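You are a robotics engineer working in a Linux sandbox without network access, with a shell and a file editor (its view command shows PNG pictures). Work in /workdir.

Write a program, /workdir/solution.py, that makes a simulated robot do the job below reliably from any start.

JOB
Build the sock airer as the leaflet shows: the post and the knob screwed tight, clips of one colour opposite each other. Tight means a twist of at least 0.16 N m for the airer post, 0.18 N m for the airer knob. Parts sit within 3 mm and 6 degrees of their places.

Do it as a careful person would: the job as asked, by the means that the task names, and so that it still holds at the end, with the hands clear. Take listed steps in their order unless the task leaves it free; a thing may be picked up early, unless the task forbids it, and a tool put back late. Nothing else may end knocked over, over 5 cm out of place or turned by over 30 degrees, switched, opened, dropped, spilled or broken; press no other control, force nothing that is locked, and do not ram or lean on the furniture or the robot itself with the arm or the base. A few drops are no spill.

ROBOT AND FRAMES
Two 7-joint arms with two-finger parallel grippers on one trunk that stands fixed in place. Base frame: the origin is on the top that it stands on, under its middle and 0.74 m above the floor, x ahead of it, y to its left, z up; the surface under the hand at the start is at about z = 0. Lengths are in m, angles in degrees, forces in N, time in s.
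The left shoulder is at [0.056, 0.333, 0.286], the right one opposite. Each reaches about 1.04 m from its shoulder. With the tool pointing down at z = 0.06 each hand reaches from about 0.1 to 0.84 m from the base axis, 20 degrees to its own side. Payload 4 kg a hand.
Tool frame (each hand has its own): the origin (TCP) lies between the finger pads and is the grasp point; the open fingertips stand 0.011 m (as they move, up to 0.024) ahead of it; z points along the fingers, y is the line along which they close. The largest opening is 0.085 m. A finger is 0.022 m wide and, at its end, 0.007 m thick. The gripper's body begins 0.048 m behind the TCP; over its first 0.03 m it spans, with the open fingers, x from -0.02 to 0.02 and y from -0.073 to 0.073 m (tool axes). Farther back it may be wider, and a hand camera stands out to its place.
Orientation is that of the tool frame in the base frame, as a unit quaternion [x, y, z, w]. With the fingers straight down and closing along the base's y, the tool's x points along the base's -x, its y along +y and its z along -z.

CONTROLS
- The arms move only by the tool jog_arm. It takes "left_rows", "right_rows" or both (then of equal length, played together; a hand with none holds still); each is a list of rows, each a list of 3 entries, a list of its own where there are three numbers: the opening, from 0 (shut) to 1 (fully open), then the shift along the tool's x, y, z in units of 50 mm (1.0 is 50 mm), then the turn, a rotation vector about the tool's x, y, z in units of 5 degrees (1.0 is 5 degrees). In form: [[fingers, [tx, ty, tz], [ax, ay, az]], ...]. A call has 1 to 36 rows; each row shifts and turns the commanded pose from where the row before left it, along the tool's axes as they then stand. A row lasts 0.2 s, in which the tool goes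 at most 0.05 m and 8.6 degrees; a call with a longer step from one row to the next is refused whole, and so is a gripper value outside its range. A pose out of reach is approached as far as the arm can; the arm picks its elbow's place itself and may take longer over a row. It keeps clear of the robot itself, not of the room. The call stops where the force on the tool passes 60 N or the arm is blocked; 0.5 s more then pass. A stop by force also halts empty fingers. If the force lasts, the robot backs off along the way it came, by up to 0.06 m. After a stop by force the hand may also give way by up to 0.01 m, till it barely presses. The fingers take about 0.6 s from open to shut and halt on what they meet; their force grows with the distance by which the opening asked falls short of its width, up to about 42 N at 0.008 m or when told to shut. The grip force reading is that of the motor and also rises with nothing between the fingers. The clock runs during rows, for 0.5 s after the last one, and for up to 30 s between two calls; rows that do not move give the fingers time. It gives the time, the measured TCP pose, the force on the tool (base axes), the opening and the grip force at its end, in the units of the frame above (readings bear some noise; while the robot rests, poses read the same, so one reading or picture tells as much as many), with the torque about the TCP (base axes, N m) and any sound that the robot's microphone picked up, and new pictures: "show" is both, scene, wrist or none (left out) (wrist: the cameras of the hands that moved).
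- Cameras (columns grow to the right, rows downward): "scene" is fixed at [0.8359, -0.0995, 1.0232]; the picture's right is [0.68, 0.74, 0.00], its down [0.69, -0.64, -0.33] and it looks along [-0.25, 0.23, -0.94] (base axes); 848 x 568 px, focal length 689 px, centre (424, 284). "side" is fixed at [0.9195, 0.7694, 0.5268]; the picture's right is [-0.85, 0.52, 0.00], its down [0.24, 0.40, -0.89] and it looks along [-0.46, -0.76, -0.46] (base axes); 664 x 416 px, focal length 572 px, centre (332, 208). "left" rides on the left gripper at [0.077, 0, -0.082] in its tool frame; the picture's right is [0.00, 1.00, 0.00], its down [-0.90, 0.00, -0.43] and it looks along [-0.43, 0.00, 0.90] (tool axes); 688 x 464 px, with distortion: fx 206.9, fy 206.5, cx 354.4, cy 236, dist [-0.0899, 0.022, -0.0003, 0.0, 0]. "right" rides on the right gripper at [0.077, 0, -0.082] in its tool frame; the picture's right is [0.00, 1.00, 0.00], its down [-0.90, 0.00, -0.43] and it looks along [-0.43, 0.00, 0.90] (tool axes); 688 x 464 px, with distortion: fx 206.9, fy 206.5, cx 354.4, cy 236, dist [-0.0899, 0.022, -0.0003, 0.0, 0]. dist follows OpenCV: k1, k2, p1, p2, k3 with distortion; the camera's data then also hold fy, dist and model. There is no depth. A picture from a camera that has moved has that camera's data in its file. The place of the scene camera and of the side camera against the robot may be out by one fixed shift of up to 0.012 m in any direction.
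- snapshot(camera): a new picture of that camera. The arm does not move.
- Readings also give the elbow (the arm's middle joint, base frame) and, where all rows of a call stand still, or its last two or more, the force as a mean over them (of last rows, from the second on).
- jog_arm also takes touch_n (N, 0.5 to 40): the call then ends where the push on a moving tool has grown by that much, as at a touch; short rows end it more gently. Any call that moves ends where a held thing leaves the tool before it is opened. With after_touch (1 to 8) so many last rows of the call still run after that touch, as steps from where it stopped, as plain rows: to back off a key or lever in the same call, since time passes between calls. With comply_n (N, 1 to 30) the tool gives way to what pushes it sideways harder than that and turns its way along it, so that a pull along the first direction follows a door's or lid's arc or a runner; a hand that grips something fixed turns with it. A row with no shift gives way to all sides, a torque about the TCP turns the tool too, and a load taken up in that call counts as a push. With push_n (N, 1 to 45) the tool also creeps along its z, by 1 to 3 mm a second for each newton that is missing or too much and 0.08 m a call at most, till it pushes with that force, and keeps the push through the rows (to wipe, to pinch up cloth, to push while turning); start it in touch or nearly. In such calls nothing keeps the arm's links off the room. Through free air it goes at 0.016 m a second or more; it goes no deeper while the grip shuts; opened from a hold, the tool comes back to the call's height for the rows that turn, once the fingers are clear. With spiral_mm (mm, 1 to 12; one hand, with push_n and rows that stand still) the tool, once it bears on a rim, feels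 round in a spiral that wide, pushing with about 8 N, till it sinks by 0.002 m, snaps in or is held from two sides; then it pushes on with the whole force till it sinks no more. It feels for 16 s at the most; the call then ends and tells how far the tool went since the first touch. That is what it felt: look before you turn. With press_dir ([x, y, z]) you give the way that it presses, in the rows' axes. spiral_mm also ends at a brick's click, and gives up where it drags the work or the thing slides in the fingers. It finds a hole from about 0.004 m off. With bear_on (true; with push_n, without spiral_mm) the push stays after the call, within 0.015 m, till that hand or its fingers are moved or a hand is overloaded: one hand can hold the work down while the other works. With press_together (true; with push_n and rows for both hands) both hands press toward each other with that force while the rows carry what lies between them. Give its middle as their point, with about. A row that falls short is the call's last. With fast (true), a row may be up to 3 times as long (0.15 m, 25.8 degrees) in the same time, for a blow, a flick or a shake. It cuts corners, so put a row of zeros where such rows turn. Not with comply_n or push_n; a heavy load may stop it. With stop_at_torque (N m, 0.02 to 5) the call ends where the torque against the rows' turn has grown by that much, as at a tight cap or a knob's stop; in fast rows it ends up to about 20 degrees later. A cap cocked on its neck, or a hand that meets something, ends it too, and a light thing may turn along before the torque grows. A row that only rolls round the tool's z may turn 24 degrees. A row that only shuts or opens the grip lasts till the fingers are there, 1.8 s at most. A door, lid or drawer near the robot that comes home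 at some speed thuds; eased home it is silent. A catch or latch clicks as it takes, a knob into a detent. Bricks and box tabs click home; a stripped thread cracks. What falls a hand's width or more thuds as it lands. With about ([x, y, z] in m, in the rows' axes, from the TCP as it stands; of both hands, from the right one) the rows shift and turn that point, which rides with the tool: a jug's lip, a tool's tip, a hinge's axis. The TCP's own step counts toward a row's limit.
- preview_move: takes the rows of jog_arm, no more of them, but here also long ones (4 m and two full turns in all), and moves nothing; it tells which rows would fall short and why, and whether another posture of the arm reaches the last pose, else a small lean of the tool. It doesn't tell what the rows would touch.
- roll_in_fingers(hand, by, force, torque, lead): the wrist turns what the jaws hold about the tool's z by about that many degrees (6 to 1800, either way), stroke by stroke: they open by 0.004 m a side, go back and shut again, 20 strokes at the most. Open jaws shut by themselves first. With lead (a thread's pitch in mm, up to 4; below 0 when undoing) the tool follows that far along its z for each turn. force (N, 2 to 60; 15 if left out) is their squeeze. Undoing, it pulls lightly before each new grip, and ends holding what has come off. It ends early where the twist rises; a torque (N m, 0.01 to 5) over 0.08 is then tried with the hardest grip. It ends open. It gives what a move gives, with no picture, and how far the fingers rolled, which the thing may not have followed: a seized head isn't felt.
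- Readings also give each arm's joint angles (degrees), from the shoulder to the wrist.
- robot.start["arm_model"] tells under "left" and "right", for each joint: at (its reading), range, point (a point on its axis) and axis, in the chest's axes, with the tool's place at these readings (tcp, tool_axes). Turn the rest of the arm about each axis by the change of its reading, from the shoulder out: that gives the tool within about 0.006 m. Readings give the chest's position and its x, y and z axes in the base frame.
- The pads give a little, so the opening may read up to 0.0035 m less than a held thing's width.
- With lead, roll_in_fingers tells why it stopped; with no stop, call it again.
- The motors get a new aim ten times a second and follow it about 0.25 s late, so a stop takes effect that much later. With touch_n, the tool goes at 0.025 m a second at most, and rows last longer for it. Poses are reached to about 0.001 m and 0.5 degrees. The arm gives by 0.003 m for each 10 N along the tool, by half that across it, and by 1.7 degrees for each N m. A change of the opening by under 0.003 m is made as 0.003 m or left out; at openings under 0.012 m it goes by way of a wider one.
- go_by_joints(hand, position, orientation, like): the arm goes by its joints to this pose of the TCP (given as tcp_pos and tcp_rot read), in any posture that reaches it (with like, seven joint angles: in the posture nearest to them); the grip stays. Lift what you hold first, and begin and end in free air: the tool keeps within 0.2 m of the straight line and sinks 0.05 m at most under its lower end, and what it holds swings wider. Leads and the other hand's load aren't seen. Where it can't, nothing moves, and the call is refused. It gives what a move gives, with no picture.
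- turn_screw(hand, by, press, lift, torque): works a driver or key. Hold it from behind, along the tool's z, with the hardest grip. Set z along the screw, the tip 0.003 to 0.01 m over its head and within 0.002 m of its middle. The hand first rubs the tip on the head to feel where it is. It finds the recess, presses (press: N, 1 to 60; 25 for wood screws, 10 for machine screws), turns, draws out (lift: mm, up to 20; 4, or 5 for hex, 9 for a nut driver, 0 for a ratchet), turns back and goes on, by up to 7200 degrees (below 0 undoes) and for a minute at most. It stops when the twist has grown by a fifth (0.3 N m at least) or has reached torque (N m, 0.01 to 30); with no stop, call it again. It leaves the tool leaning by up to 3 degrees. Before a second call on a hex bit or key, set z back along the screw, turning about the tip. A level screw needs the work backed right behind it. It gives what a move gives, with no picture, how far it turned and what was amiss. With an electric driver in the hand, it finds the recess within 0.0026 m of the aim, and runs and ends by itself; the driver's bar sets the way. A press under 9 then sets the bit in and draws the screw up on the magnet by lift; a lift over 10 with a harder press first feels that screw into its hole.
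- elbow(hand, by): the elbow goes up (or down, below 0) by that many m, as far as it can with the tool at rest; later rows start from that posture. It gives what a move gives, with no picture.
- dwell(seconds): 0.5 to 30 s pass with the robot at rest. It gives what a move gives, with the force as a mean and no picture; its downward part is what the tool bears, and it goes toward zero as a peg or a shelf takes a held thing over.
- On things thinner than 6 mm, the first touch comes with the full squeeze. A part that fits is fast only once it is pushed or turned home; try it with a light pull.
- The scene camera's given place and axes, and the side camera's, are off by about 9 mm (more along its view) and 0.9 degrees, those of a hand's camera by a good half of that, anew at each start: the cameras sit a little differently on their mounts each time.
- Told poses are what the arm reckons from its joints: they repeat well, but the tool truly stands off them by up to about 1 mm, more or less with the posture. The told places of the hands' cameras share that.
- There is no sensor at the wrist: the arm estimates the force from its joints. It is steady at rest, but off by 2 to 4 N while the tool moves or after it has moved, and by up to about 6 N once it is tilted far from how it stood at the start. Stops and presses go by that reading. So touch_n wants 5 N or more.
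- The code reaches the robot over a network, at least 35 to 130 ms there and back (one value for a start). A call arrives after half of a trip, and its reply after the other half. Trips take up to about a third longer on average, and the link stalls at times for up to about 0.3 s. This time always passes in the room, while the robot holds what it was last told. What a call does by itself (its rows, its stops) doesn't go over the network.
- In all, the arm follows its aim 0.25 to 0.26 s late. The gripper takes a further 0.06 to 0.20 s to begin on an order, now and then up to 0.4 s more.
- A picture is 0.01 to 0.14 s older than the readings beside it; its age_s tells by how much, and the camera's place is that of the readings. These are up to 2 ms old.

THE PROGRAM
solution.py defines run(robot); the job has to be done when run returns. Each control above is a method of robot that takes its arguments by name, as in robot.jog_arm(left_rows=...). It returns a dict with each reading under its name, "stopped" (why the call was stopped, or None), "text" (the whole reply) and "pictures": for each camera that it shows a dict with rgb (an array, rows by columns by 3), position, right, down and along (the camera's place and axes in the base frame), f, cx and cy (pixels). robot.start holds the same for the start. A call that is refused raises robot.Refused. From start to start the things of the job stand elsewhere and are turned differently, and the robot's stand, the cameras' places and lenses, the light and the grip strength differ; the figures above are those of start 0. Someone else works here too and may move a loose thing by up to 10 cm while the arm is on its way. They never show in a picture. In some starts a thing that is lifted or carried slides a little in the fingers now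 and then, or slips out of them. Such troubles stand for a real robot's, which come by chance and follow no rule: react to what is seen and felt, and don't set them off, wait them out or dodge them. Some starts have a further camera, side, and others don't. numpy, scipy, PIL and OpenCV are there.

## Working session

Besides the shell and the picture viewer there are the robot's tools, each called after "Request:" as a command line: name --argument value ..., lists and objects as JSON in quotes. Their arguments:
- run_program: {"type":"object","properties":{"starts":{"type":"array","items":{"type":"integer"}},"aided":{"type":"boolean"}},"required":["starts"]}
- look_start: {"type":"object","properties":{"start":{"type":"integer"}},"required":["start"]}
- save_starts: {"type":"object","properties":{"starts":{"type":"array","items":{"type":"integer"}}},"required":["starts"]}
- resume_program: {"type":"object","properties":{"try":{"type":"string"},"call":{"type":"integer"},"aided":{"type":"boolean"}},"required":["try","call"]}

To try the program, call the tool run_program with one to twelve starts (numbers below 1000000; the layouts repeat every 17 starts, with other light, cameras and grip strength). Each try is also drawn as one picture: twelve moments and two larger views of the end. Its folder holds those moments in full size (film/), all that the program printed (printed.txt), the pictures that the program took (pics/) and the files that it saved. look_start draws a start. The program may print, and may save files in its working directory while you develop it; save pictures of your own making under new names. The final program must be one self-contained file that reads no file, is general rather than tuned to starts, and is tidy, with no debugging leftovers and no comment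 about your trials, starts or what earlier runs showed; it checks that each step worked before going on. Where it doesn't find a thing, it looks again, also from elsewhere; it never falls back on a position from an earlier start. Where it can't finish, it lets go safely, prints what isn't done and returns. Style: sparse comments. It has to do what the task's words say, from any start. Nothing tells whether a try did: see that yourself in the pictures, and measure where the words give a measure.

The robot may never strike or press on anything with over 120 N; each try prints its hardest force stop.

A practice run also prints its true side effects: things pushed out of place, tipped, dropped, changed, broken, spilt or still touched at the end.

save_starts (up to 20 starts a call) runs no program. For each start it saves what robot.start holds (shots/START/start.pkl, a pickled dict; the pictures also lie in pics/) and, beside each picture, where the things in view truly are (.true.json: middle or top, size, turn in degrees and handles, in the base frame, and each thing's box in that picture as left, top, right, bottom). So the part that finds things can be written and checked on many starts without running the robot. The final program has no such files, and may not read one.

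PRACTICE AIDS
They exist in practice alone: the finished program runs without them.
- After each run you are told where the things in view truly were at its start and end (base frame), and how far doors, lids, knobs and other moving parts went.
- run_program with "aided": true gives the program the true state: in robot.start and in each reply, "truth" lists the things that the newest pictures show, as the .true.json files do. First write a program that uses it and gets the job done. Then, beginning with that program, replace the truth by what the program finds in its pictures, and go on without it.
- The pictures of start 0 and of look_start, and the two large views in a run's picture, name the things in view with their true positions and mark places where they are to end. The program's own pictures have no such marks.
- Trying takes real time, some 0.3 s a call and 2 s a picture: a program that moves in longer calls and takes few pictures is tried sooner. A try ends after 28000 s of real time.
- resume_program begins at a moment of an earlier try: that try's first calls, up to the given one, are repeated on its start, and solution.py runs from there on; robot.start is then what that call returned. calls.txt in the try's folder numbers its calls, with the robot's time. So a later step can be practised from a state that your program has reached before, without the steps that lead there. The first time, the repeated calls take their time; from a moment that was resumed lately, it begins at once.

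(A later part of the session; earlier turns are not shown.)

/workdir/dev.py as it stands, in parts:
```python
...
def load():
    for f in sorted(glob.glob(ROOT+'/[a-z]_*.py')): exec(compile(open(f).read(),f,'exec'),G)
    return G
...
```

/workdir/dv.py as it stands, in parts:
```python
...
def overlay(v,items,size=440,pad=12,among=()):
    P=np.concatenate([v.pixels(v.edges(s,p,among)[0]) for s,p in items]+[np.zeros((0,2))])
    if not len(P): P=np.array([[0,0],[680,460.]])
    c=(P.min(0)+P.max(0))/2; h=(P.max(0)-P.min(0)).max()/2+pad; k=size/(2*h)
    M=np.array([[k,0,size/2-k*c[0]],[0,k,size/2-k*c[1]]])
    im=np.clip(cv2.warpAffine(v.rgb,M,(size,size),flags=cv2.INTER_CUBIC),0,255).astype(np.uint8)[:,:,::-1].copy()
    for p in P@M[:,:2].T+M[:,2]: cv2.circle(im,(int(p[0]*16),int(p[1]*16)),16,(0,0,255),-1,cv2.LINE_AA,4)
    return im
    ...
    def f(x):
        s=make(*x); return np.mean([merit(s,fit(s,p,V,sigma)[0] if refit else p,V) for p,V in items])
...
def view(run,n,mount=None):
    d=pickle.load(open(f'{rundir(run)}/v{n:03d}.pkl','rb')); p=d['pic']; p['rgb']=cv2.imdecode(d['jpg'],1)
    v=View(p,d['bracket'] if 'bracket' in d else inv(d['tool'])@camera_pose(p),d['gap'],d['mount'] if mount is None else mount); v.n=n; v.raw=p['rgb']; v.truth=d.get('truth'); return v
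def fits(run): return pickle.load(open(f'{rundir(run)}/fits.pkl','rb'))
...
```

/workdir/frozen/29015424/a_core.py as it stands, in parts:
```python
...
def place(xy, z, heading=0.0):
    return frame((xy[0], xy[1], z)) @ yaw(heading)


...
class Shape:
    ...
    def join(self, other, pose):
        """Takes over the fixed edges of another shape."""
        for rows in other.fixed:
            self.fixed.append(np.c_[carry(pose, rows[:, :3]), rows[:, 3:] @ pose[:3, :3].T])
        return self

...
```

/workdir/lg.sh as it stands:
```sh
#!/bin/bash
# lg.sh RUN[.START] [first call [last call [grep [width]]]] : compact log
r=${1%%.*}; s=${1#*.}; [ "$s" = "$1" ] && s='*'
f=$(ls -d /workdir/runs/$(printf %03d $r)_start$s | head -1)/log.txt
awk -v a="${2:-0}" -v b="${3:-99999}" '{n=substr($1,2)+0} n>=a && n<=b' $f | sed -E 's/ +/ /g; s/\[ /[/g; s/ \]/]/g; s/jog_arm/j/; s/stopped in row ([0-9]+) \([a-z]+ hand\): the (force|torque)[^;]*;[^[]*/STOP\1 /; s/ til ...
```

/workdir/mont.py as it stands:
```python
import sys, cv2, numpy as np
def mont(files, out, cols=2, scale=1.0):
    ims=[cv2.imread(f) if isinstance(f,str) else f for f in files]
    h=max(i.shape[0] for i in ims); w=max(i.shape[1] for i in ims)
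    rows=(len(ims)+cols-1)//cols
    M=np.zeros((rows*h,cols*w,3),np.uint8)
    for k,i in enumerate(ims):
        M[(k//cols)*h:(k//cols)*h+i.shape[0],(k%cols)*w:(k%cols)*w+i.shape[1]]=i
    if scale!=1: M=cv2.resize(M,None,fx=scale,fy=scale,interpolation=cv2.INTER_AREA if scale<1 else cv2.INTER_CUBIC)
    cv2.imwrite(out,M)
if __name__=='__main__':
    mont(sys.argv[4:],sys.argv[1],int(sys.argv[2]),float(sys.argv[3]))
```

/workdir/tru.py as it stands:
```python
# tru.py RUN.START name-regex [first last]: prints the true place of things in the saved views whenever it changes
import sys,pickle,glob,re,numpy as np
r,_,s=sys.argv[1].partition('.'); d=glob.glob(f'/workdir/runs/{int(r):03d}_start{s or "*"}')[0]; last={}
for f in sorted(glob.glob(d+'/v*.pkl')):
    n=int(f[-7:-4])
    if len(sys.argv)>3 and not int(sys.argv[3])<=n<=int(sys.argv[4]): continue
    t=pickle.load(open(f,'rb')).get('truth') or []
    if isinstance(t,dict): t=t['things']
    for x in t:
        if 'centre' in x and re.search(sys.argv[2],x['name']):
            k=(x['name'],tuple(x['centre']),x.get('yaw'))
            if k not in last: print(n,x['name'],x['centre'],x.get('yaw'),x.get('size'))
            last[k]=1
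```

```bash
cd /workdir; ./lg.sh 33.31 42 74 '.' 190 | grep -v 'fit POST \[[89]\]' | cut -c1-175; python3 tru.py 33.31 'airer post$|foot' 9 18
```

```text
[42 t55 p10] j r 11 [511. -423.5 109.7] F [0.2, -1.5, -0.2] Tz -0.18 w 28.80 q [14 32 42 116 -53 37 -105] 
[43 t56 p10] j r 3 [510.7 -423.6 60.] F [0.1, -1.4, 1.7] Tz -0.02 w 28.80 q [8 38 35 118 -64 31 -94] 
[45 t58 p11] fit POST [11] 0.75 [551.62 -416.27 15.76] tilt 88.24 hd -169.40 d [0.68 0.2 0.04 0. -0. -0.]
[46 t60 p11] j r 10 {'touch_n': 7} [510.8 -423.7 31.3] F [0.0, -2.4, 2.0] Tz 0.04 w 28.80 q [5 41 30 119 -71 27 -87] 
[47 t62 p11] j r 2 [511.1 -423.4 31.8] F [-0.1, -2.3, 2.1] Tz 0.07 w 22.00 q [5 41 30 119 -71 28 -88] 
[48 t63 p11] j r 5 [511.6 -423.1 56.9] F [0.4, -2.3, -1.4] Tz -0.08 w 22.00 q [8 38 34 118 -64 30 -94] 
[49 t65 p11] j r 5 [510.7 -423.3 200.4] F [-0.1, -1.4, -1.6] Tz -0.02 w 22.00 q [22 24 52 109 -37 49 -120] 
[50 t73 p11] j r 36 [526.9 -302.8 199.5] F [-1.5, -3.9, -0.4] Tz 0.00 w 22.00 q [-48 33 -25 120 111 -44 -40] 
[51 t75 p11] j r 10 [530.8 -271.5 198.9] F [-1.4, -4.8, -1.6] Tz -0.44 w 22.00 q [-33 64 -26 67 147 -98 -50] 
[52 t77 p11] elbow r 0 {'by': 0.1} [530.7 -271.5 199.4] F [-0.8, -4.2, -2.5] Tz -0.31 w 22.00 q [-25 62 -8 68 136 -104 -42] 
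[53 t78 p11] j r 3 [529.8 -273.1 148.6] F [-1.4, -3.5, -1.4] Tz -0.30 w 22.00 q [-25 67 -7 67 136 -102 -37] 
[55 t79 p12] fit POST [12] 0.65 [524.15 -258.36 108.77] tilt 0.69 hd 109.79 d [1.13 -0.62 1.47 0.14 -0.75 -0.]
[55 t79 p12] fit POST [12] 0.68 [524.16 -258.29 109.04] tilt 0.96 hd 109.79 d [1.19 -0.65 1.74 0.13 -1.03 0.]
[55 t79 p12] fit POST [12] 0.68 [524.16 -258.29 109.04] tilt 0.96 hd 109.79 d [1.19 -0.65 1.74 0.13 -1.03 0.]
[55 t79 p12] fit FOOT [12] 0.88 [473.87 -119.75 -0.19] hd 0.00 d [0.56 -0.7 -0.19 0. 0. 0.]
[56 t82 p12] j r 7 [479. -134.7 147.4] F [-0.5, -5.6, -2.7] Tz -0.21 w 22.00 q [-16 59 -11 89 130 -84 -33] 
[57 t83 p12] j r 5 [478.6 -134.5 100.] F [-0.9, -4.0, -1.8] Tz -0.19 w 22.00 q [-15 65 -10 87 130 -81 -29] 
[58 t86 p12] j r 11 {'touch_n': 6} [477.9 -133.7 86.9] F [-1.5, -4.2, -0.7] Tz -0.38 w 22.00 q [-15 66 -10 87 130 -81 -28] 
[60 t87 p13] fit POST [13] 0.71 [472.51 -119.04 47.53] tilt 0.43 hd 109.96 d [0.09 -0.09 0.24 -0.07 -0.32 -0.]
[60 t87 p13] fit POST [13] 0.70 [472.51 -119.04 47.61] tilt 0.57 hd 109.96 d [0.09 -0.09 0.32 -0.07 -0.46 -0.]
[60 t87 p13] fit POST [13] 0.70 [472.51 -119.04 47.61] tilt 0.57 hd 109.96 d [0.09 -0.09 0.32 -0.07 -0.46 -0.]
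[60 t87 p13] fit FOOT [13] 0.66 [474.18 -119.99 0.19] hd 0.00 d [0.31 -0.24 0.19 0. 0. 0.]
[60 t87 p13] fit FOOT [13] 0.66 [474.18 -120. 0.19] hd 0.00 d [0.32 -0.25 0.19 0. 0. 0.]
[60 t87 p13] fit FOOT [12, 13] 0.73 [474.01 -120. -0.08] hd 0.00 d [-0.18 -0.01 -0.08 0. 0. 0.]
[60 t87 p13] NOTE off [1.41 1.08 0.53 -0.07 -0.43 0.07]
[61 t89 p13] j r 2 {'touch_n': 6} [479.8 -135.2 87.4] F [-1.7, -4.4, -1.6] Tz -0.40 w 22.00 q [-15 66 -10 87 130 -81 -28] 
[63 t90 p14] fit POST [14] 0.71 [474.13 -120.9 47.18] tilt 0.08 hd 109.94 d [0.05 -0. 0.04 0. -0.1 -0.]
[63 t90 p14] fit POST [14] 0.71 [474.12 -120.9 47.2] tilt 0.10 hd 109.94 d [0.05 0. 0.05 0. -0.13 -0.]
[63 t90 p14] fit POST [14] 0.71 [474.12 -120.9 47.2] tilt 0.10 hd 109.94 d [0.05 0. 0.05 0. -0.13 -0.]
[63 t90 p14] fit FOOT [14] 0.49 [474.42 -120.21 0.21] hd 0.00 d [0.41 -0.21 0.21 0. 0. 0.]
[63 t90 p14] fit FOOT [14] 0.49 [474.42 -120.21 0.21] hd 0.00 d [0.41 -0.21 0.21 0. 0. 0.]
[63 t90 p14] NOTE TROUBLE the airer is not where it was
[66 t94 p14] j r 4 [479.5 -135.1 112.3] F [-1.1, -3.6, -3.2] Tz -0.25 w 22.00 q [-15 63 -10 88 130 -82 -30] 
[67 t96 p14] j r 5 [479.3 -134.9 235.4] F [0.0, -4.6, -3.0] Tz -0.18 w 22.00 q [-16 50 -12 89 129 -89 -40] 
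[68 t97 p14] j r 3 [479. -134.9 274.7] F [-1.1, -3.3, -3.7] Tz -0.30 w 22.00 q [-16 46 -12 88 128 -92 -44] 
[69 t99 p14] go_by_joints r 0 [581.1 -115.4 283.1] F [-1.9, -4.5, -0.3] Tz -0.27 w 0.00 q [-15 44 -11 86 116 -78 -42] stopped (right hand): the held thing left the tool; the c
[70 t103 p14] go_by_joints r 0 [833.7 -343.7 385.4] F [-0.9, -3.1, -0.5] Tz 0.21 w 0.00 q [-9 30 -8 86 63 -5 -21] heard: thud, thud
[71 t106 p14] go_by_joints r 0 [702.2 -442.6 346.4] F [0.2, -2.1, -0.2] Tz -0.02 w 0.00 q [-4 23 -3 86 32 37 -12] 
[72 t109 p14] go_by_joints r 0 [478.6 -329. 328.3] F [1.0, -1.1, -0.5] Tz -0.14 w 0.00 q [0 15 -1 85 0 80 0] 
[73 t114 p14] j r 23 [531.1 -275.4 274.] F [-1.6, -3.4, -0.9] Tz -0.25 w 0.00 q [-30 56 -18 66 -41 106 129] 
[73 t114 p14] NOTE TROUBLE the part has left the right hand
9 airer foot [0.474, -0.12, 0.021] 176.0 [0.128, 0.128, 0.042]
9 airer post [0.481, -0.43, 0.019] 11.0 [0.03, 0.03, 0.144]
12 airer post [0.525, -0.26, 0.18] -70.0 [0.03, 0.03, 0.144]
13 airer post [0.473, -0.12, 0.119] -70.0 [0.03, 0.03, 0.144]
14 airer post [0.475, -0.121, 0.118] -70.0 [0.03, 0.03, 0.144]
15 airer post [1.042, -0.058, -0.725] 73.0 [0.03, 0.03, 0.144]
```

```bash
cd /workdir; cat > t_foot.py <<'EOF'
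from dv import *
ims=[]
for run,n,xy in (('33.34',12,(485.6,71.3)),('33.34',13,(485.6,71.3)),('33.34',14,(485.6,71.3)),('33.31',14,(474,-120)),('32.18',12,None),('32.18',13,None)):
    v=view(run,n)
    if xy is None: xy=[f for f in fits(run) if f[0]=='FOOT' and f[1]==[n]][-1][2][:2,3]
    P=[f for f in fits(run) if f[0]=='POST' and f[1]==[n]][0][2]; v.screens.append((POST,P))
    ims.append(overlay(v,[(FOOT,place(xy,0))],520,25))
mont(ims,'view/a.png',3)
EOF
python3 t_foot.py
```

```text
(no output)
```

View /workdir/view/a.png

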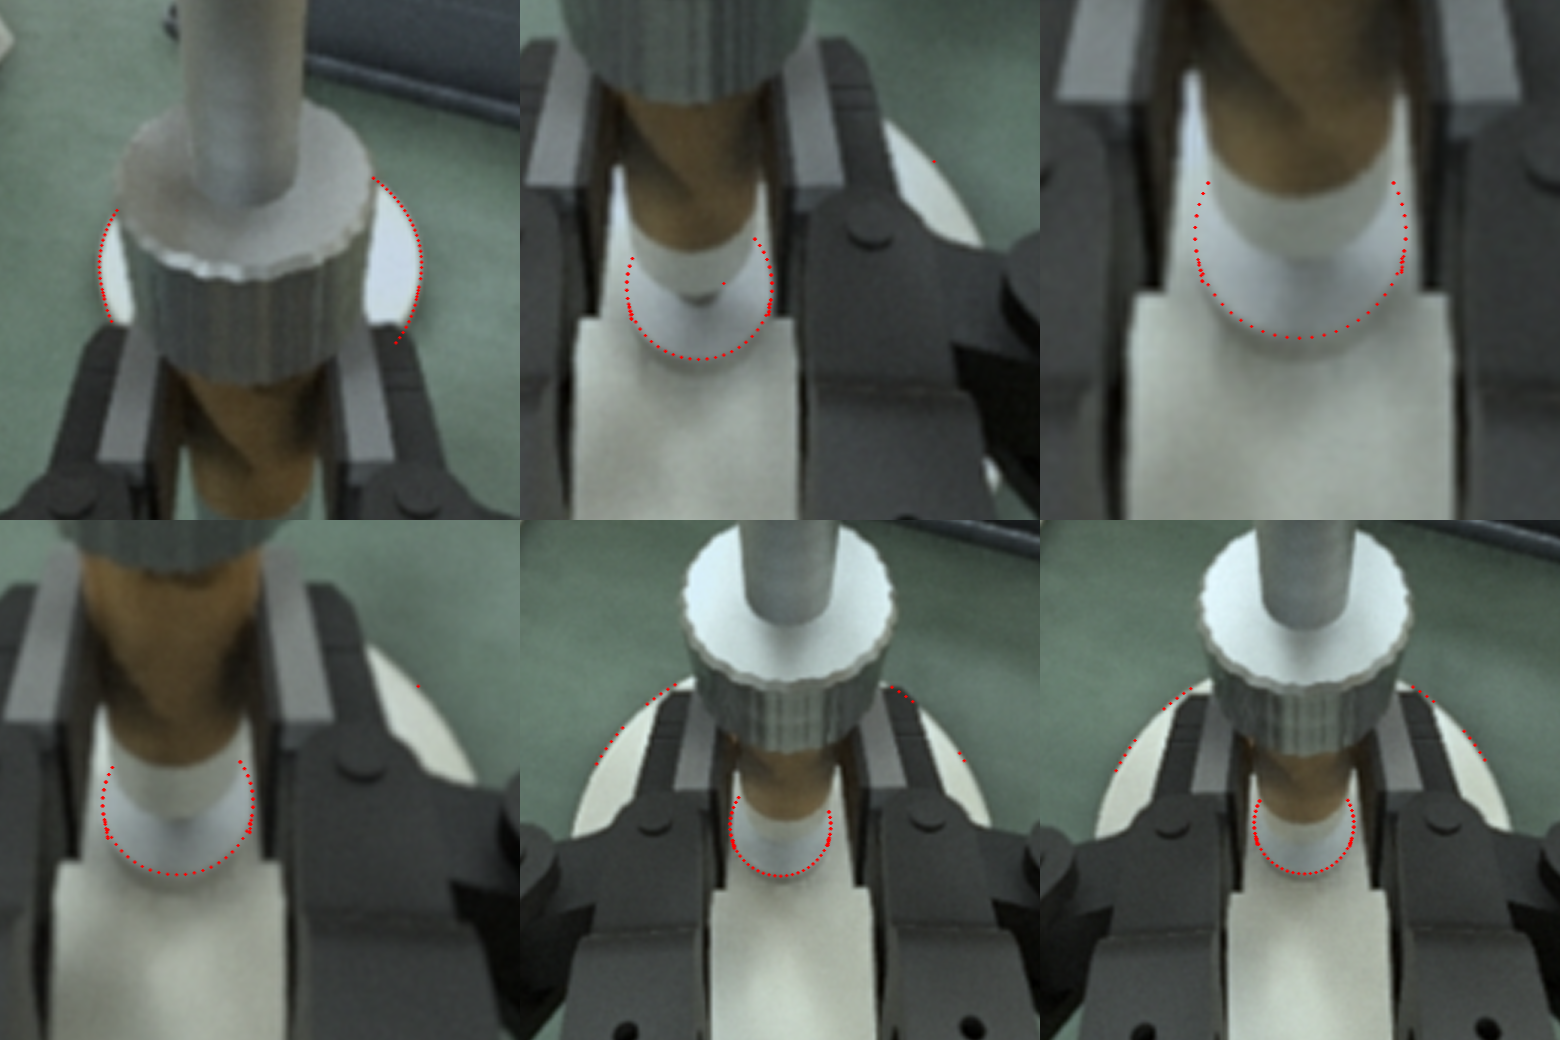

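```bash
cd /workdir; ./lg.sh 33.45 230 250 'fit|NOTE' 150 | tail -22; python3 tru.py 33.45 'airer hub|airer arm$' 44 48 | grep -v ' 0.07\]'; echo; ./lg.sh 33.24 218 232 'fit|NOTE' 150 | tail -14;python3 tru.py 33.24 'airer hub|airer arm$' 44 48 | grep -v ' 0.07\]'; echo;  ./lg.sh 33.47 208 220 'fit|NOTE' 150 | tail -12
```

```text
[233 t433 p45] fit ARM [45] 0.86 [509.16 -14.61 119.44] tilt 0.07 hd 95.90 d [0.04 0.03 0.05 -0.03 -0.09 -0.08]
[233 t433 p45] NOTE depth -0.56 [1.01 0.11] 0.07
[238 t438 p46] fit HUB [46] 0.68 [510.01 -31.35 118.44] hd 5.14 d [0.13 1.27 0.44 0. 0. -0.92]
[238 t438 p46] fit HUB [46] 0.68 [510.01 -31.34 118.45] hd 5.14 d [0.13 1.28 0.45 0. 0. -0.92]
[238 t438 p46] fit HUB [46] 0.68 [510.01 -31.34 118.45] hd 5.14 d [0.13 1.28 0.45 0. 0. -0.92]
[238 t438 p46] fit ARM [46] 0.83 [509.01 -13.81 115.29] tilt 2.01 hd 94.06 d [-0.44 -0.58 -4.71 0.72 1.88 -0.94]
[238 t438 p46] NOTE TROUBLE the part does not sit in its place
[246 t447 p47] fit HUB [47] 0.78 [509.71 -31.94 117.76] hd 3.91 d [-0.35 -0.56 -0.24 0. 0. -1.23]
[246 t447 p47] fit ARM [47] 0.93 [508.78 -14.79 115.95] tilt 1.92 hd 94.04 d [-0.82 -0.24 -4.05 0.86 1.72 0.11]
[250 t452 p48] fit ARM [48] 0.93 [608.56 137.37 55.97] hd 89.97 d [-1.88 1.19 -0.03 0. 0. -0.03]
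[250 t452 p48] fit ARM [48] 0.51 [608.53 225.9 56.02] hd -89.99 d [6.35 -1.22 0.02 0. 0. 0.01]
44 airer hub [0.509, -0.032, 0.128] 5.0 [0.056, 0.056, 0.02]
44 airer arm [0.503, 0.032, 0.158] 95.0 [0.105, 0.028, 0.028]
44 airer arm [0.574, -0.027, 0.131] 5.0 [0.105, 0.028, 0.028]
45 airer hub [0.509, -0.032, 0.128] 4.0 [0.056, 0.056, 0.02]
45 airer arm [0.504, 0.032, 0.134] 96.0 [0.105, 0.028, 0.028]
45 airer arm [0.574, -0.027, 0.132] 4.0 [0.105, 0.028, 0.028]
46 airer hub [0.509, -0.032, 0.129] 4.0 [0.056, 0.056, 0.02]
46 airer arm [0.505, 0.033, 0.13] 94.0 [0.105, 0.028, 0.028]
46 airer arm [0.574, -0.027, 0.131] 4.0 [0.105, 0.028, 0.028]

[222 t401 p46] fit HUB [46] 0.63 [487.85 14.09 118.14] hd 9.30 d [0.15 1.25 0.14 0. 0. 0.71]
[222 t401 p46] fit HUB [46] 0.63 [487.85 14.1 118.15] hd 9.31 d [0.15 1.26 0.15 0. 0. 0.72]
[222 t401 p46] fit HUB [46] 0.63 [487.85 14.1 118.15] hd 9.31 d [0.15 1.26 0.15 0. 0. 0.72]
[222 t401 p46] fit ARM [46] 0.85 [485.52 31.64 115.73] tilt 2.25 hd 97.93 d [-0.31 -0.53 -4.27 0.55 2.18 -1.36]
[222 t401 p46] NOTE TROUBLE the part does not sit in its place
[230 t410 p47] fit HUB [47] 0.76 [487.35 13.75 117.71] hd 7.96 d [-0.55 -0.26 -0.29 0. 0. -1.34]
[230 t410 p47] fit HUB [47] 0.76 [487.35 13.75 117.71] hd 7.96 d [-0.55 -0.26 -0.29 0. 0. -1.34]
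[230 t410 p47] fit HUB [47] 0.76 [487.35 13.75 117.71] hd 7.96 d [-0.55 -0.26 -0.29 0. 0. -1.34]
[230 t410 p47] fit HUB [47] 0.76 [487.35 13.75 117.71] hd 7.96 d [-0.55 -0.26 -0.29 0. 0. -1.34]
[230 t410 p47] fit ARM [47] 0.88 [485.13 30.83 115.84] tilt 1.87 hd 97.99 d [-0.77 -0.16 -4.16 0.91 1.63 0.01]
44 airer hub [0.487, 0.014, 0.129] 98.0 [0.056, 0.056, 0.02]
44 airer arm [0.478, 0.078, 0.158] 98.0 [0.105, 0.028, 0.028]
44 airer arm [0.551, 0.023, 0.13] 8.0 [0.105, 0.028, 0.028]
45 airer hub [0.487, 0.014, 0.128] 98.0 [0.056, 0.056, 0.02]
45 airer arm [0.478, 0.078, 0.134] 99.0 [0.105, 0.028, 0.028]
45 airer arm [0.551, 0.023, 0.132] 8.0 [0.105, 0.028, 0.028]
46 airer hub [0.487, 0.015, 0.129] 98.0 [0.056, 0.056, 0.02]
46 airer arm [0.478, 0.079, 0.13] 98.0 [0.105, 0.028, 0.028]

[211 t405 p41] fit HUB [41] 0.67 [529.17 -94.78 118.27] hd 4.37 d [0.94 -0.29 0.27 0. 0. 2.56]
[211 t405 p41] fit HUB [41] 0.67 [529.18 -94.78 118.27] hd 4.40 d [0.95 -0.29 0.27 0. 0. 2.58]
[211 t405 p41] fit HUB [41] 0.67 [529.17 -94.78 118.27] hd 4.41 d [0.94 -0.29 0.27 0. 0. 2.59]
[211 t405 p41] fit ARM [41] 0.92 [546.79 -93.69 115.94] tilt 1.98 hd 3.72 d [-0.34 -0.26 -4.06 0.28 1.96 -0.8]
[211 t405 p41] NOTE TROUBLE the part does not sit in its place
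[219 t414 p42] fit HUB [42] 0.81 [528.72 -94.17 117.67] hd 3.92 d [-0.4 0.64 -0.33 0. 0. -0.46]
[219 t414 p42] fit ARM [42] 0.87 [547.65 -93.03 122.78] tilt 0.46 hd 3.78 d [0.97 -0.15 2.78 0.4 0.21 -0.14]
```

```bash
cd /workdir; ./lg.sh 33.31 74 150 'fit POST|fit FOOT|NOTE|STEP' 150 | grep -v 'tilt 8[0-9]' | head -30; echo; ./lg.sh 33.22 275 292 'fit|NOTE' 150 | head -30; ./lg.sh 33.22 400 540 'NOTE|STEP|fit ARM|fit HUB' 150 | tail -32
```

```text
[80 t123 p15] fit FOOT [15] 0.68 [474.13 -119.84 -0.12] hd 0.00 d [0.13 0.16 -0.12 0. 0. 0.]
[80 t123 p15] fit FOOT [15] 0.69 [474.13 -119.84 -0.12] hd 0.00 d [0.13 0.16 -0.12 0. 0. 0.]
[80 t123 p15] fit FOOT [15] 0.69 [474.13 -119.84 -0.12] hd 0.00 d [0.13 0.16 -0.12 0. 0. 0.]
[80 t123 p15] fit FOOT [15] 0.68 [474.13 -119.84 -0.12] hd 0.00 d [0.13 0.16 -0.12 0. 0. 0.]
[80 t123 p15] fit POST [15] 0.29 [474.06 -119.83 32.82] tilt 0.34 hd 0.00 d [-0.07 0.01 -0.18 0.01 -0.34 0.]
[83 t126 p16] fit FOOT [16] 0.64 [474.08 -119.88 -0.19] hd 0.00 d [-0.05 -0.04 -0.19 0. 0. 0.]
[83 t126 p16] fit FOOT [16] 0.64 [474.08 -119.88 -0.19] hd 0.00 d [-0.05 -0.04 -0.19 0. 0. 0.]
[83 t126 p16] fit FOOT [16] 0.64 [474.08 -119.88 -0.19] hd 0.00 d [-0.05 -0.04 -0.19 0. 0. 0.]
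[83 t126 p16] fit FOOT [16] 0.64 [474.08 -119.88 -0.19] hd 0.00 d [-0.05 -0.04 -0.19 0. 0. 0.]
[96 t139 p20] NOTE TROUBLE the post is nowhere to be seen
[101 t145 p21] fit FOOT [21] 0.69 [474.04 -119.77 -0.05] hd 0.00 d [-0.04 0.1 -0.05 0. 0. 0.]
[101 t145 p21] fit FOOT [21] 0.69 [474.04 -119.77 -0.05] hd 0.00 d [-0.04 0.1 -0.05 0. 0. 0.]
[101 t145 p21] fit FOOT [21] 0.69 [474.04 -119.77 -0.05] hd 0.00 d [-0.04 0.1 -0.05 0. 0. 0.]
[101 t145 p21] fit FOOT [21] 0.69 [474.04 -119.77 -0.05] hd 0.00 d [-0.04 0.1 -0.05 0. 0. 0.]
[101 t145 p21] fit POST [21] 0.36 [473.98 -119.76 32.92] tilt 0.47 hd -0.00 d [-0.06 0.01 -0.08 -0.11 -0.46 -0.]
[104 t148 p22] fit FOOT [22] 0.67 [473.99 -120. -0.12] hd 0.00 d [-0.05 -0.23 -0.12 0. 0. 0.]
[104 t148 p22] fit FOOT [22] 0.67 [473.99 -120. -0.12] hd 0.00 d [-0.05 -0.23 -0.12 0. 0. 0.]
[104 t148 p22] fit FOOT [22] 0.67 [473.99 -120. -0.12] hd 0.00 d [-0.05 -0.23 -0.12 0. 0. 0.]
[104 t148 p22] fit FOOT [22] 0.67 [473.99 -120. -0.12] hd 0.00 d [-0.05 -0.23 -0.12 0. 0. 0.]
[117 t161 p26] NOTE TROUBLE the post is nowhere to be seen
[122 t166 p27] fit FOOT [27] 0.74 [474.23 -119.79 -0.22] hd 0.00 d [0.24 0.22 -0.22 0. 0. 0.]
[122 t166 p27] fit FOOT [27] 0.74 [474.23 -119.79 -0.22] hd 0.00 d [0.24 0.22 -0.22 0. 0. 0.]
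[122 t166 p27] fit FOOT [27] 0.74 [474.23 -119.79 -0.22] hd 0.00 d [0.24 0.22 -0.22 0. 0. 0.]
[122 t166 p27] fit FOOT [27] 0.74 [474.23 -119.79 -0.22] hd 0.00 d [0.24 0.22 -0.22 0. 0. 0.]
[122 t166 p27] fit POST [27] 0.38 [474. -119.82 32.38] tilt 1.31 hd -0.01 d [-0.23 -0.03 -0.62 1.08 -0.75 -0.01]
[125 t169 p28] fit FOOT [28] 0.71 [474.06 -119.74 -0.15] hd 0.00 d [-0.16 0.05 -0.15 0. 0. 0.]
[125 t169 p28] fit FOOT [28] 0.71 [474.06 -119.74 -0.15] hd 0.00 d [-0.16 0.05 -0.15 0. 0. 0.]
[125 t169 p28] fit FOOT [28] 0.71 [474.06 -119.74 -0.15] hd 0.00 d [-0.16 0.05 -0.15 0. 0. 0.]
[125 t169 p28] fit FOOT [28] 0.71 [474.06 -119.74 -0.15] hd 0.00 d [-0.16 0.05 -0.15 0. 0. 0.]
[138 t183 p32] NOTE TROUBLE the post is nowhere to be seen

[284 t510 p57] fit ARM [57] 0.36 [320.54 147.14 56.] hd 91.87 d [0.39 -4.79 0. 0. 0. 1.87]
[284 t510 p57] fit ARM [57] 0.40 [317.77 233.05 56.01] hd -88.18 d [6.7 2.02 0.01 0. 0. 1.82]
[287 t513 p58] NOTE TROUBLE an arm is nowhere to be seen
[292 t518 p59] fit ARM [59] 0.75 [550.37 235.76 56.07] hd 89.66 d [2.75 5.66 0.07 0. 0. -5.45]
[292 t518 p59] fit ARM [59] 0.59 [550.81 325.62 55.99] hd -90.24 d [0.79 2.77 -0.01 0. 0. -5.34]
[422 t802 p82] STEP 12 lining up the arms
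[428 t812 p83] fit HUB [83] 0.40 [516.22 7.03 117.82] hd 2.38 d [0.97 -1.34 -0.18 0. 0. -3.51]
[428 t812 p83] fit HUB [83] 0.99 [514.77 8.76 117.62] hd -4.07 d [-0.3 0.53 -0.38 0. 0. -9.96]
[428 t812 p83] fit ARM [83] 0.91 [532.49 7.61 119.76] hd -9.48 d [-0.24 0.11 -0.24 0. 0. -5.41]
[428 t812 p83] fit ARM [83] 0.93 [515.99 26.5 119.83] hd 80.69 d [-0.22 0.04 -0.17 0. 0. -5.25]
[428 t812 p83] fit ARM [83] 0.89 [496.91 10.42 119.85] hd 172.65 d [-0.07 -0.39 -0.15 0. 0. -3.29]
[428 t812 p83] fit ARM [83] 0.98 [513.38 -9.18 120.02] hd -98.97 d [-0.01 -0.12 0.02 0. 0. -4.91]
[428 t812 p83] NOTE skews [-5.41 -5.25 -3.29 -4.91] [514.77 8.76] -4.07
[463 t867 p84] fit HUB [84] 0.93 [514.66 8.76 117.78] hd -0.44 d [-0.1 -0. -0.22 0. 0. 3.62]
[463 t867 p84] fit ARM [84] 0.94 [532.42 8.76 119.75] hd -4.51 d [-0.24 0.13 -0.25 0. 0. -4.06]
[463 t867 p84] fit ARM [84] 0.94 [514.8 26.68 119.88] hd 85.78 d [-0.08 0. -0.12 0. 0. -3.78]
[463 t867 p84] fit ARM [84] 0.96 [496.63 9.31 119.97] hd 176.40 d [0.04 -0.4 -0.03 0. 0. -3.16]
[463 t867 p84] fit ARM [84] 0.93 [514.35 -9.22 119.95] hd -94.93 d [-0.01 -0.18 -0.05 0. 0. -4.49]
[463 t867 p84] NOTE skews [-4.06 -3.78 -3.16 -4.49] [514.66 8.76] -0.44
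[498 t922 p85] fit HUB [85] 0.90 [514.81 8.79 117.63] hd 2.72 d [0.15 0.03 -0.37 0. 0. 3.17]
[498 t922 p85] fit ARM [85] 0.92 [532.46 9.81 119.71] hd -0.54 d [-0.33 0.18 -0.29 0. 0. -3.26]
[498 t922 p85] fit ARM [85] 0.99 [513.98 26.55 119.75] hd 89.33 d [-0.22 -0.01 -0.25 0. 0. -3.39]
[498 t922 p85] fit ARM [85] 0.91 [496.91 8.37 119.8] hd 179.67 d [-0.11 -0.44 -0.2 0. 0. -3.05]
[498 t922 p85] fit ARM [85] 0.96 [515.52 -9.19 120.01] hd -91.29 d [-0.01 -0.14 0.01 0. 0. -4.02]
[498 t922 p85] NOTE skews [-3.26 -3.39 -3.05 -4.02] [514.81 8.79] 2.72
[533 t978 p86] fit HUB [86] 0.94 [514.62 8.79 117.79] hd 6.07 d [-0.19 0.01 -0.21 0. 0. 3.34]
[533 t978 p86] fit ARM [86] 0.94 [532.29 10.84 119.75] hd 3.66 d [-0.21 0.17 -0.25 0. 0. -2.41]
[533 t978 p86] fit ARM [86] 0.97 [512.76 26.53 119.89] hd 93.05 d [-0.16 -0.03 -0.11 0. 0. -3.02]
[533 t978 p86] fit ARM [86] 0.92 [496.69 7.2 119.91] hd -176.86 d [-0.01 -0.32 -0.09 0. 0. -2.93]
[533 t978 p86] fit ARM [86] 0.98 [516.4 -9.12 120.] hd -87.84 d [-0.01 -0.12 0. 0. 0. -3.9]
[533 t978 p86] NOTE TROUBLE the arms do not stay in line
[538 t983 p87] fit HUB [87] 0.90 [514.83 8.71 117.69] hd 6.10 d [0.2 -0.1 -0.31 0. 0. 0.03]
[538 t983 p87] fit ARM [87] 0.92 [532.47 10.7 119.71] hd 3.69 d [-0.25 0.11 -0.29 0. 0. -2.41]
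[538 t983 p87] fit ARM [87] 0.95 [512.84 26.42 119.85] hd 92.94 d [-0.18 0.09 -0.15 0. 0. -3.16]
[538 t983 p87] fit ARM [87] 0.90 [496.92 7.11 119.83] hd -176.87 d [-0.02 -0.31 -0.17 0. 0. -2.97]
[538 t983 p87] fit ARM [87] 0.95 [516.5 -9.2 120.] hd -87.77 d [-0.02 -0.24 0. 0. 0. -3.87]
[538 t983 p87] NOTE skews [-2.41 -3.16 -2.97 -3.87] [514.83 8.71] 6.10
```

```bash
cd /workdir; cat > yaws.py <<'EOF'
# yaws.py RUN.START first last : true yaw of the built parts per view
import sys,pickle,glob,numpy as np
r,_,s=sys.argv[1].partition('.'); d=glob.glob(f'/workdir/runs/{int(r):03d}_start{s or "*"}')[0]; last=None
for n in range(int(sys.argv[2]),int(sys.argv[3])+1):
    try: t=pickle.load(open(f'{d}/v{n:03d}.pkl','rb')).get('truth') or []
    except FileNotFoundError: break
    T={x['name']:x for x in t if 'centre' in x}; hub=T.get('airer hub',{}).get('yaw',0)
    line=' '.join(f"{k.split()[-1]} {T[k]['yaw']:.0f} z{T[k]['centre'][2]*1000:.0f}" for k in('airer foot','airer post','airer hub','lock disc','airer knob') if k in T)+' arms '+str([(round((x['yaw']-hub+45)%90-45),round(x['centre'][2]*1000)) for x in t if x['name']=='airer arm' and 'centre' in x and x['centre'][2]>.1])
    if line!=last: print(n,line)
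    last=line
EOF
python3 yaws.py 33.22 76 106;  ./lg.sh 33.22 395 425 'j r|roll|NOTE' 200; for s in 23 26 27 29 33 47; do echo $s; ./lg.sh 33.$s 0 9999 'twist|skews' 100; done
```

```text
76 foot 156 z21 post -70 z100 hub -174 z128 disc 141 z154 knob 117 z213 arms [(0, 132), (0, 132), (0, 132), (0, 132)]
77 foot 156 z21 post -70 z100 hub -174 z128 disc 141 z154 knob 118 z198 arms [(0, 132), (0, 132), (0, 132), (0, 132)]
78 foot 156 z21 post -70 z100 hub -174 z128 disc 141 z154 knob 118 z181 arms [(0, 132), (0, 132), (0, 132), (0, 132)]
79 foot 156 z21 post -70 z100 hub -174 z128 disc 141 z154 knob 117 z181 arms [(0, 132), (0, 132), (0, 132), (0, 132)]
81 foot 155 z21 post -71 z100 hub -175 z128 disc 125 z153 knob 121 z177 arms [(-6, 134), (-4, 134), (-4, 134), (-6, 134)]
82 foot 155 z21 post -72 z100 hub 176 z128 disc 116 z153 knob 95 z177 arms [(-5, 134), (-5, 134), (-3, 134), (-5, 134)]
84 foot 155 z21 post -68 z100 hub 180 z128 disc 120 z153 knob 99 z177 arms [(-4, 134), (-5, 134), (-3, 134), (-4, 134)]
85 foot 155 z21 post -65 z100 hub -177 z128 disc 123 z153 knob 102 z177 arms [(-3, 134), (-4, 134), (-3, 134), (-3, 134)]
86 foot 155 z21 post -62 z100 hub -174 z128 disc 127 z153 knob 105 z177 arms [(-2, 134), (-4, 134), (-3, 134), (-3, 134)]
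88 foot 155 z21 post -58 z100 hub -170 z128 disc 130 z153 knob 109 z177 arms [(-2, 134), (-4, 134), (-3, 134), (-3, 134)]
89 foot 155 z21 post -56 z100 hub -168 z128 disc 133 z153 knob 111 z177 arms [(-1, 134), (-3, 134), (-3, 134), (-2, 134)]
90 foot 155 z21 post -53 z100 hub -165 z128 disc 136 z153 knob 114 z177 arms [(-1, 134), (-3, 134), (-3, 134), (-2, 134)]
92 foot 155 z21 post -50 z100 hub -162 z128 disc 138 z153 knob 117 z177 arms [(-2, 134), (-3, 134), (-3, 134), (-2, 134)]
93 foot 155 z21 post -47 z100 hub -159 z128 disc 141 z153 knob 120 z177 arms [(-2, 134), (-3, 134), (-3, 134), (-2, 134)]
94 foot 155 z21 post -44 z100 hub -157 z128 disc 144 z153 knob 122 z177 arms [(-1, 134), (-3, 134), (-2, 134), (-1, 134)]
96 foot 155 z21 post -41 z100 hub -153 z128 disc 147 z153 knob 126 z177 arms [(-2, 134), (-4, 134), (-3, 134), (-2, 134)]
97 foot 155 z21 post -39 z100 hub -151 z128 disc 150 z153 knob 128 z177 arms [(-1, 134), (-3, 134), (-3, 134), (-1, 134)]
98 foot 155 z21 post -36 z100 hub -148 z128 disc 153 z153 knob 131 z177 arms [(-1, 134), (-3, 134), (-3, 134), (-1, 134)]
100 foot 155 z21 post -33 z100 hub -145 z128 disc 155 z153 knob 134 z177 arms [(-2, 134), (-4, 134), (-3, 134), (-2, 134)]
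101 foot 155 z21 post -31 z100 hub -143 z128 disc 157 z153 knob 136 z177 arms [(-2, 134), (-3, 134), (-3, 134), (-2, 134)]
102 foot 155 z21 post -28 z100 hub -141 z128 disc 160 z153 knob 139 z177 arms [(-1, 134), (-3, 134), (-2, 134), (-1, 134)]
104 foot 155 z21 post -26 z100 hub -138 z128 disc 162 z153 knob 141 z177 arms [(-2, 134), (-3, 134), (-3, 134), (-2, 134)]
105 foot 155 z21 post -24 z100 hub -136 z128 disc 165 z153 knob 143 z177 arms [(-1, 134), (-3, 134), (-3, 134), (-1, 134)]
106 foot 155 z21 post -21 z100 hub -134 z128 disc 167 z153 knob 146 z177 arms [(-1, 134), (-2, 134), (-2, 134), (-1, 134)]
[395 t674 p79] j r 4 [455.4 -39.5 248.1] F [0.6, 0.8, -0.6] Tz -0.03 w 44.00 q [31 28 -8 81 4 71 -3] 
[396 t675 p79] j r 2 [455.1 -39. 242.9] F [-0.1, -0.4, -1.1] Tz 0.06 w 44.00 q [31 28 -8 82 4 71 -3] 
[399 t677 p80] j r 2 [455.2 -39. 243.1] F [0.2, -0.3, -1.0] Tz 0.05 w 44.00 q [31 28 -8 82 4 71 -3] 
[400 t679 p80] j r 4 [516. 7.3 243.] F [-0.4, -0.8, -0.2] Tz -0.03 w 44.00 q [32 39 -8 63 5 79 -2] 
[401 t680 p80] j r 2 [515.4 7.5 215.6] F [-0.6, -0.8, -1.5] Tz -0.05 w 44.00 q [32 40 -8 67 5 74 -2] 
[402 t682 p80] j r 10 {'touch_n': 7} [515.3 7.7 187.1] F [-0.5, -0.7, -0.5] Tz 0.00 w 44.00 q [32 41 -8 70 5 70 -3] 
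[403 t684 p80] j r 2 [515.2 8. 187.3] F [-0.9, -0.3, -0.3] Tz -0.06 w 29.60 q [32 41 -8 70 5 70 -2] 
[404 t746 p80] roll_in_fingers r 0 {'by': 1440, 'force': 20, 'torque': 0.12, 'lead': 1.5} [515.8 8.2 184.6] F [0.4, -0.1, -1.7] Tz -0.16 w 44.40 q [55 43 37 72 -25 72 -172] 
[405 t772 p80] roll_in_fingers r 0 {'by': 1440, 'force': 20, 'torque': 0.12, 'lead': 1.5} [515. 8.4 184.3] F [-1.5, 0.5, -1.4] Tz -0.11 w 43.50 q [47 41 19 71 -13 70 -108] the twist at the wrist rose 
[406 t773 p80] j r 2 [515. 8.4 184.2] F [-1.5, 0.3, -1.4] Tz -0.13 w 43.50 q [47 41 19 71 -13 70 -108] 
[407 t775 p80] j r 4 [515.1 8.7 209.2] F [-0.3, -0.5, -2.2] Tz -0.11 w 43.50 q [47 40 19 69 -12 73 -108] 
[408 t776 p80] j r 2 [515.2 8.4 235.3] F [0.6, 0.0, -1.1] Tz -0.01 w 43.50 q [47 39 20 66 -12 77 -108] 
[409 t780 p80] j r 16 [454.7 -39.6 242.8] F [-0.4, 0.2, -1.3] Tz -0.19 w 43.50 q [31 28 -8 82 4 70 -2] 
[412 t782 p81] j r 2 [454.7 -39.5 242.5] F [-0.5, 0.2, -1.4] Tz -0.17 w 20.40 q [31 28 -8 82 4 70 -3] 
[413 t785 p81] j r 12 [516.3 9.6 242.3] F [-1.2, 0.1, -1.9] Tz 0.01 w 20.40 q [24 41 -27 62 18 80 74] 
[414 t786 p81] j r 2 [516.6 9.6 234.1] F [-0.7, 0.0, 0.6] Tz 0.11 w 20.40 q [24 42 -27 63 18 79 73] 
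[415 t789 p81] j r 10 {'touch_n': 7} [516. 9.4 205.4] F [-0.4, 0.2, -0.1] Tz 0.00 w 20.40 q [24 43 -26 67 18 75 73] 
[416 t790 p81] j r 2 [515.2 8.9 205.3] F [-2.4, -1.1, 0.5] Tz -0.06 w 4.10 q [24 43 -26 67 18 75 73] 
[417 t797 p81] j r 30 {'stop_at_torque': 0.55} [515.6 9.2 205.3] F [-1.9, -0.4, -0.1] Tz 0.34 w 4.40 q [26 42 -20 67 14 74 48] STOP20 
[418 t798 p81] j r 2 [515.6 9.2 205.2] F [-0.4, -0.3, -0.4] Tz -0.01 w 20.70 q [27 42 -20 67 14 74 48] 
[418 t798 p81] NOTE twist 28.17 0.34 -0.01 True
[419 t800 p81] j r 4 [515.3 9.2 230.4] F [-0.8, 0.4, -1.7] Tz 0.01 w 20.70 q [27 41 -20 64 13 78 48] 
[420 t800 p81] j r 2 [515.4 9.1 265.4] F [-0.1, -0.5, -0.4] Tz 0.00 w 20.70 q [27 40 -20 59 13 83 49] 
[423 t803 p82] j r 2 [515.5 8.8 279.5] F [-0.8, -0.4, -1.2] Tz 0.00 w 20.70 q [27 39 -20 57 13 86 49] 
[424 t806 p82] j r 15 [451.5 -491.5 280.9] F [-0.9, -0.7, -0.5] Tz -0.10 w 20.70 q [-22 17 1 91 0 72 53] 
23
[91 t231 p17] roll_in_fingers r 0 {'by': 1440, 'force': 20, 'torque': 0.12, 'lead': 1.5} [507.5 57.4
[104 t261 p18] NOTE twist 44.87 0.27 0.09 False
[108 t270 p18] NOTE twist 8.32 -0.20 0.07 True
[395 t787 p76] roll_in_fingers r 0 {'by': 1440, 'force': 20, 'torque': 0.12, 'lead': 1.5} [508. 57.3
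[408 t814 p77] NOTE twist 45.10 0.49 0.08 False
[418 t828 p79] NOTE skews [-0.82 -0.24 0.32 -0.32] [508.66 60.32] -9.87
[583 t1091 p113] NOTE skews [-0.92 0.06 0.79 0.19] [508.68 60.34] -9.85
26
[87 t219 p16] roll_in_fingers r 0 {'by': 1440, 'force': 20, 'torque': 0.12, 'lead': 1.5} [496.8 -6.9
[100 t242 p17] NOTE twist 16.58 -0.02 0.13 True
[387 t744 p75] roll_in_fingers r 0 {'by': 1440, 'force': 20, 'torque': 0.12, 'lead': 1.5} [497.3 -7.
[400 t771 p76] NOTE twist 31.65 0.58 0.12 True
[410 t784 p78] NOTE skews [-2.36 -1.94 -0.3 -2.29] [496.93 -7.98] 6.54
[437 t824 p79] NOTE skews [-2.35 -1.96 -0.3 -2.26] [497.03 -8.14] 8.29
[464 t864 p80] NOTE skews [-2.21 -1.77 -0.21 -2.26] [496.96 -7.94] 10.29
[615 t1101 p110] NOTE skews [-2.44 -1.42 -0.45 -2.14] [497.28 -7.9] 10.42
[634 t1131 p111] NOTE skews [-2.22 -1.38 -0.42 -2.1] [497.18 -7.88] 12.36
[653 t1160 p112] NOTE skews [-2.23 -1.41 -0.35 -2.21] [497.07 -7.98] 14.54
27
[88 t227 p16] roll_in_fingers r 0 {'by': 1440, 'force': 20, 'torque': 0.12, 'lead': 1.5} [507.7 31.5
[101 t253 p17] NOTE twist 32.08 0.04 0.12 True
[396 t782 p75] roll_in_fingers r 0 {'by': 1440, 'force': 20, 'torque': 0.12, 'lead': 1.5} [507.8 30.
[409 t813 p76] NOTE twist 44.66 0.30 0.01 False
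[419 t827 p78] NOTE skews [-0.24 -0.43 -0.11 0.15] [507. 30.54] -2.48
[571 t1072 p108] NOTE skews [-0.5 -0.41 0.21 0.17] [506.68 30.45] -2.31
29
[117 t280 p23] roll_in_fingers r 0 {'by': 1440, 'force': 20, 'torque': 0.12, 'lead': 1.5} [481.3 65.
[130 t307 p24] NOTE twist 45.41 0.34 0.00 False
[418 t830 p82] roll_in_fingers r 0 {'by': 1440, 'force': 20, 'torque': 0.12, 'lead': 1.5} [481.6 65.
[431 t859 p83] NOTE twist 44.89 0.01 -0.06 False
[435 t870 p83] NOTE twist 24.06 0.20 -0.12 True
[445 t884 p85] NOTE skews [0.04 -0.37 -0.22 -0.4] [487.3 67.38] -6.69
[599 t1132 p116] NOTE skews [0.13 -0.39 -0.26 -0.49] [487.37 66.91] -6.72
33
[95 t223 p19] roll_in_fingers r 0 {'by': 1440, 'force': 20, 'torque': 0.12, 'lead': 1.5} [489.8 70.3
[108 t248 p20] NOTE twist 21.59 0.08 0.11 True
[399 t772 p79] roll_in_fingers r 0 {'by': 1440, 'force': 20, 'torque': 0.12, 'lead': 1.5} [489.7 70.
[412 t798 p80] NOTE twist 33.95 0.40 0.13 True
[422 t812 p82] NOTE skews [-0.16 -0.64 -0.3 -0.46] [490.21 70.7] 8.54
[570 t1050 p111] NOTE skews [-0.11 -0.5 -0.12 -0.34] [490.07 70.79] 8.43
47
[96 t231 p18] roll_in_fingers r 0 {'by': 1440, 'force': 20, 'torque': 0.12, 'lead': 1.5} [528.4 -96.
[109 t256 p19] NOTE twist 19.42 -0.01 0.06 True
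[419 t804 p81] roll_in_fingers r 0 {'by': 1440, 'force': 20, 'torque': 0.12, 'lead': 1.5} [529.2 -96
[432 t832 p82] NOTE twist 44.64 0.17 0.12 False
[436 t841 p82] NOTE twist 9.97 0.10 0.07 True
[444 t849 p84] NOTE skews [-0.15 -0.4 -0.2 -0.36] [530.26 -96.22] -13.98
[598 t1112 p113] NOTE skews [-0.19 -0.29 -0.19 -0.29] [530.49 -96.15] -14.00
[607 t1122 p115] NOTE skews [-0.09 -0.25 -0.16 -0.26] [530.21 -96.07] -14.06
[616 t1131 p117] NOTE skews [-0.03 -0.23 -0.15 -0.18] [530.24 -95.89] -14.05
[625 t1140 p119] NOTE skews [-0.15 -0.33 -0.22 -0.33] [530.18 -95.94] -13.98
[634 t1150 p121] NOTE skews [-0.26 -0.33 -0.21 -0.24] [530.04 -95.87] -14.00
[643 t1159 p123] NOTE skews [-0.02 -0.23 -0.13 -0.26] [530.13 -95.82] -14.08
```

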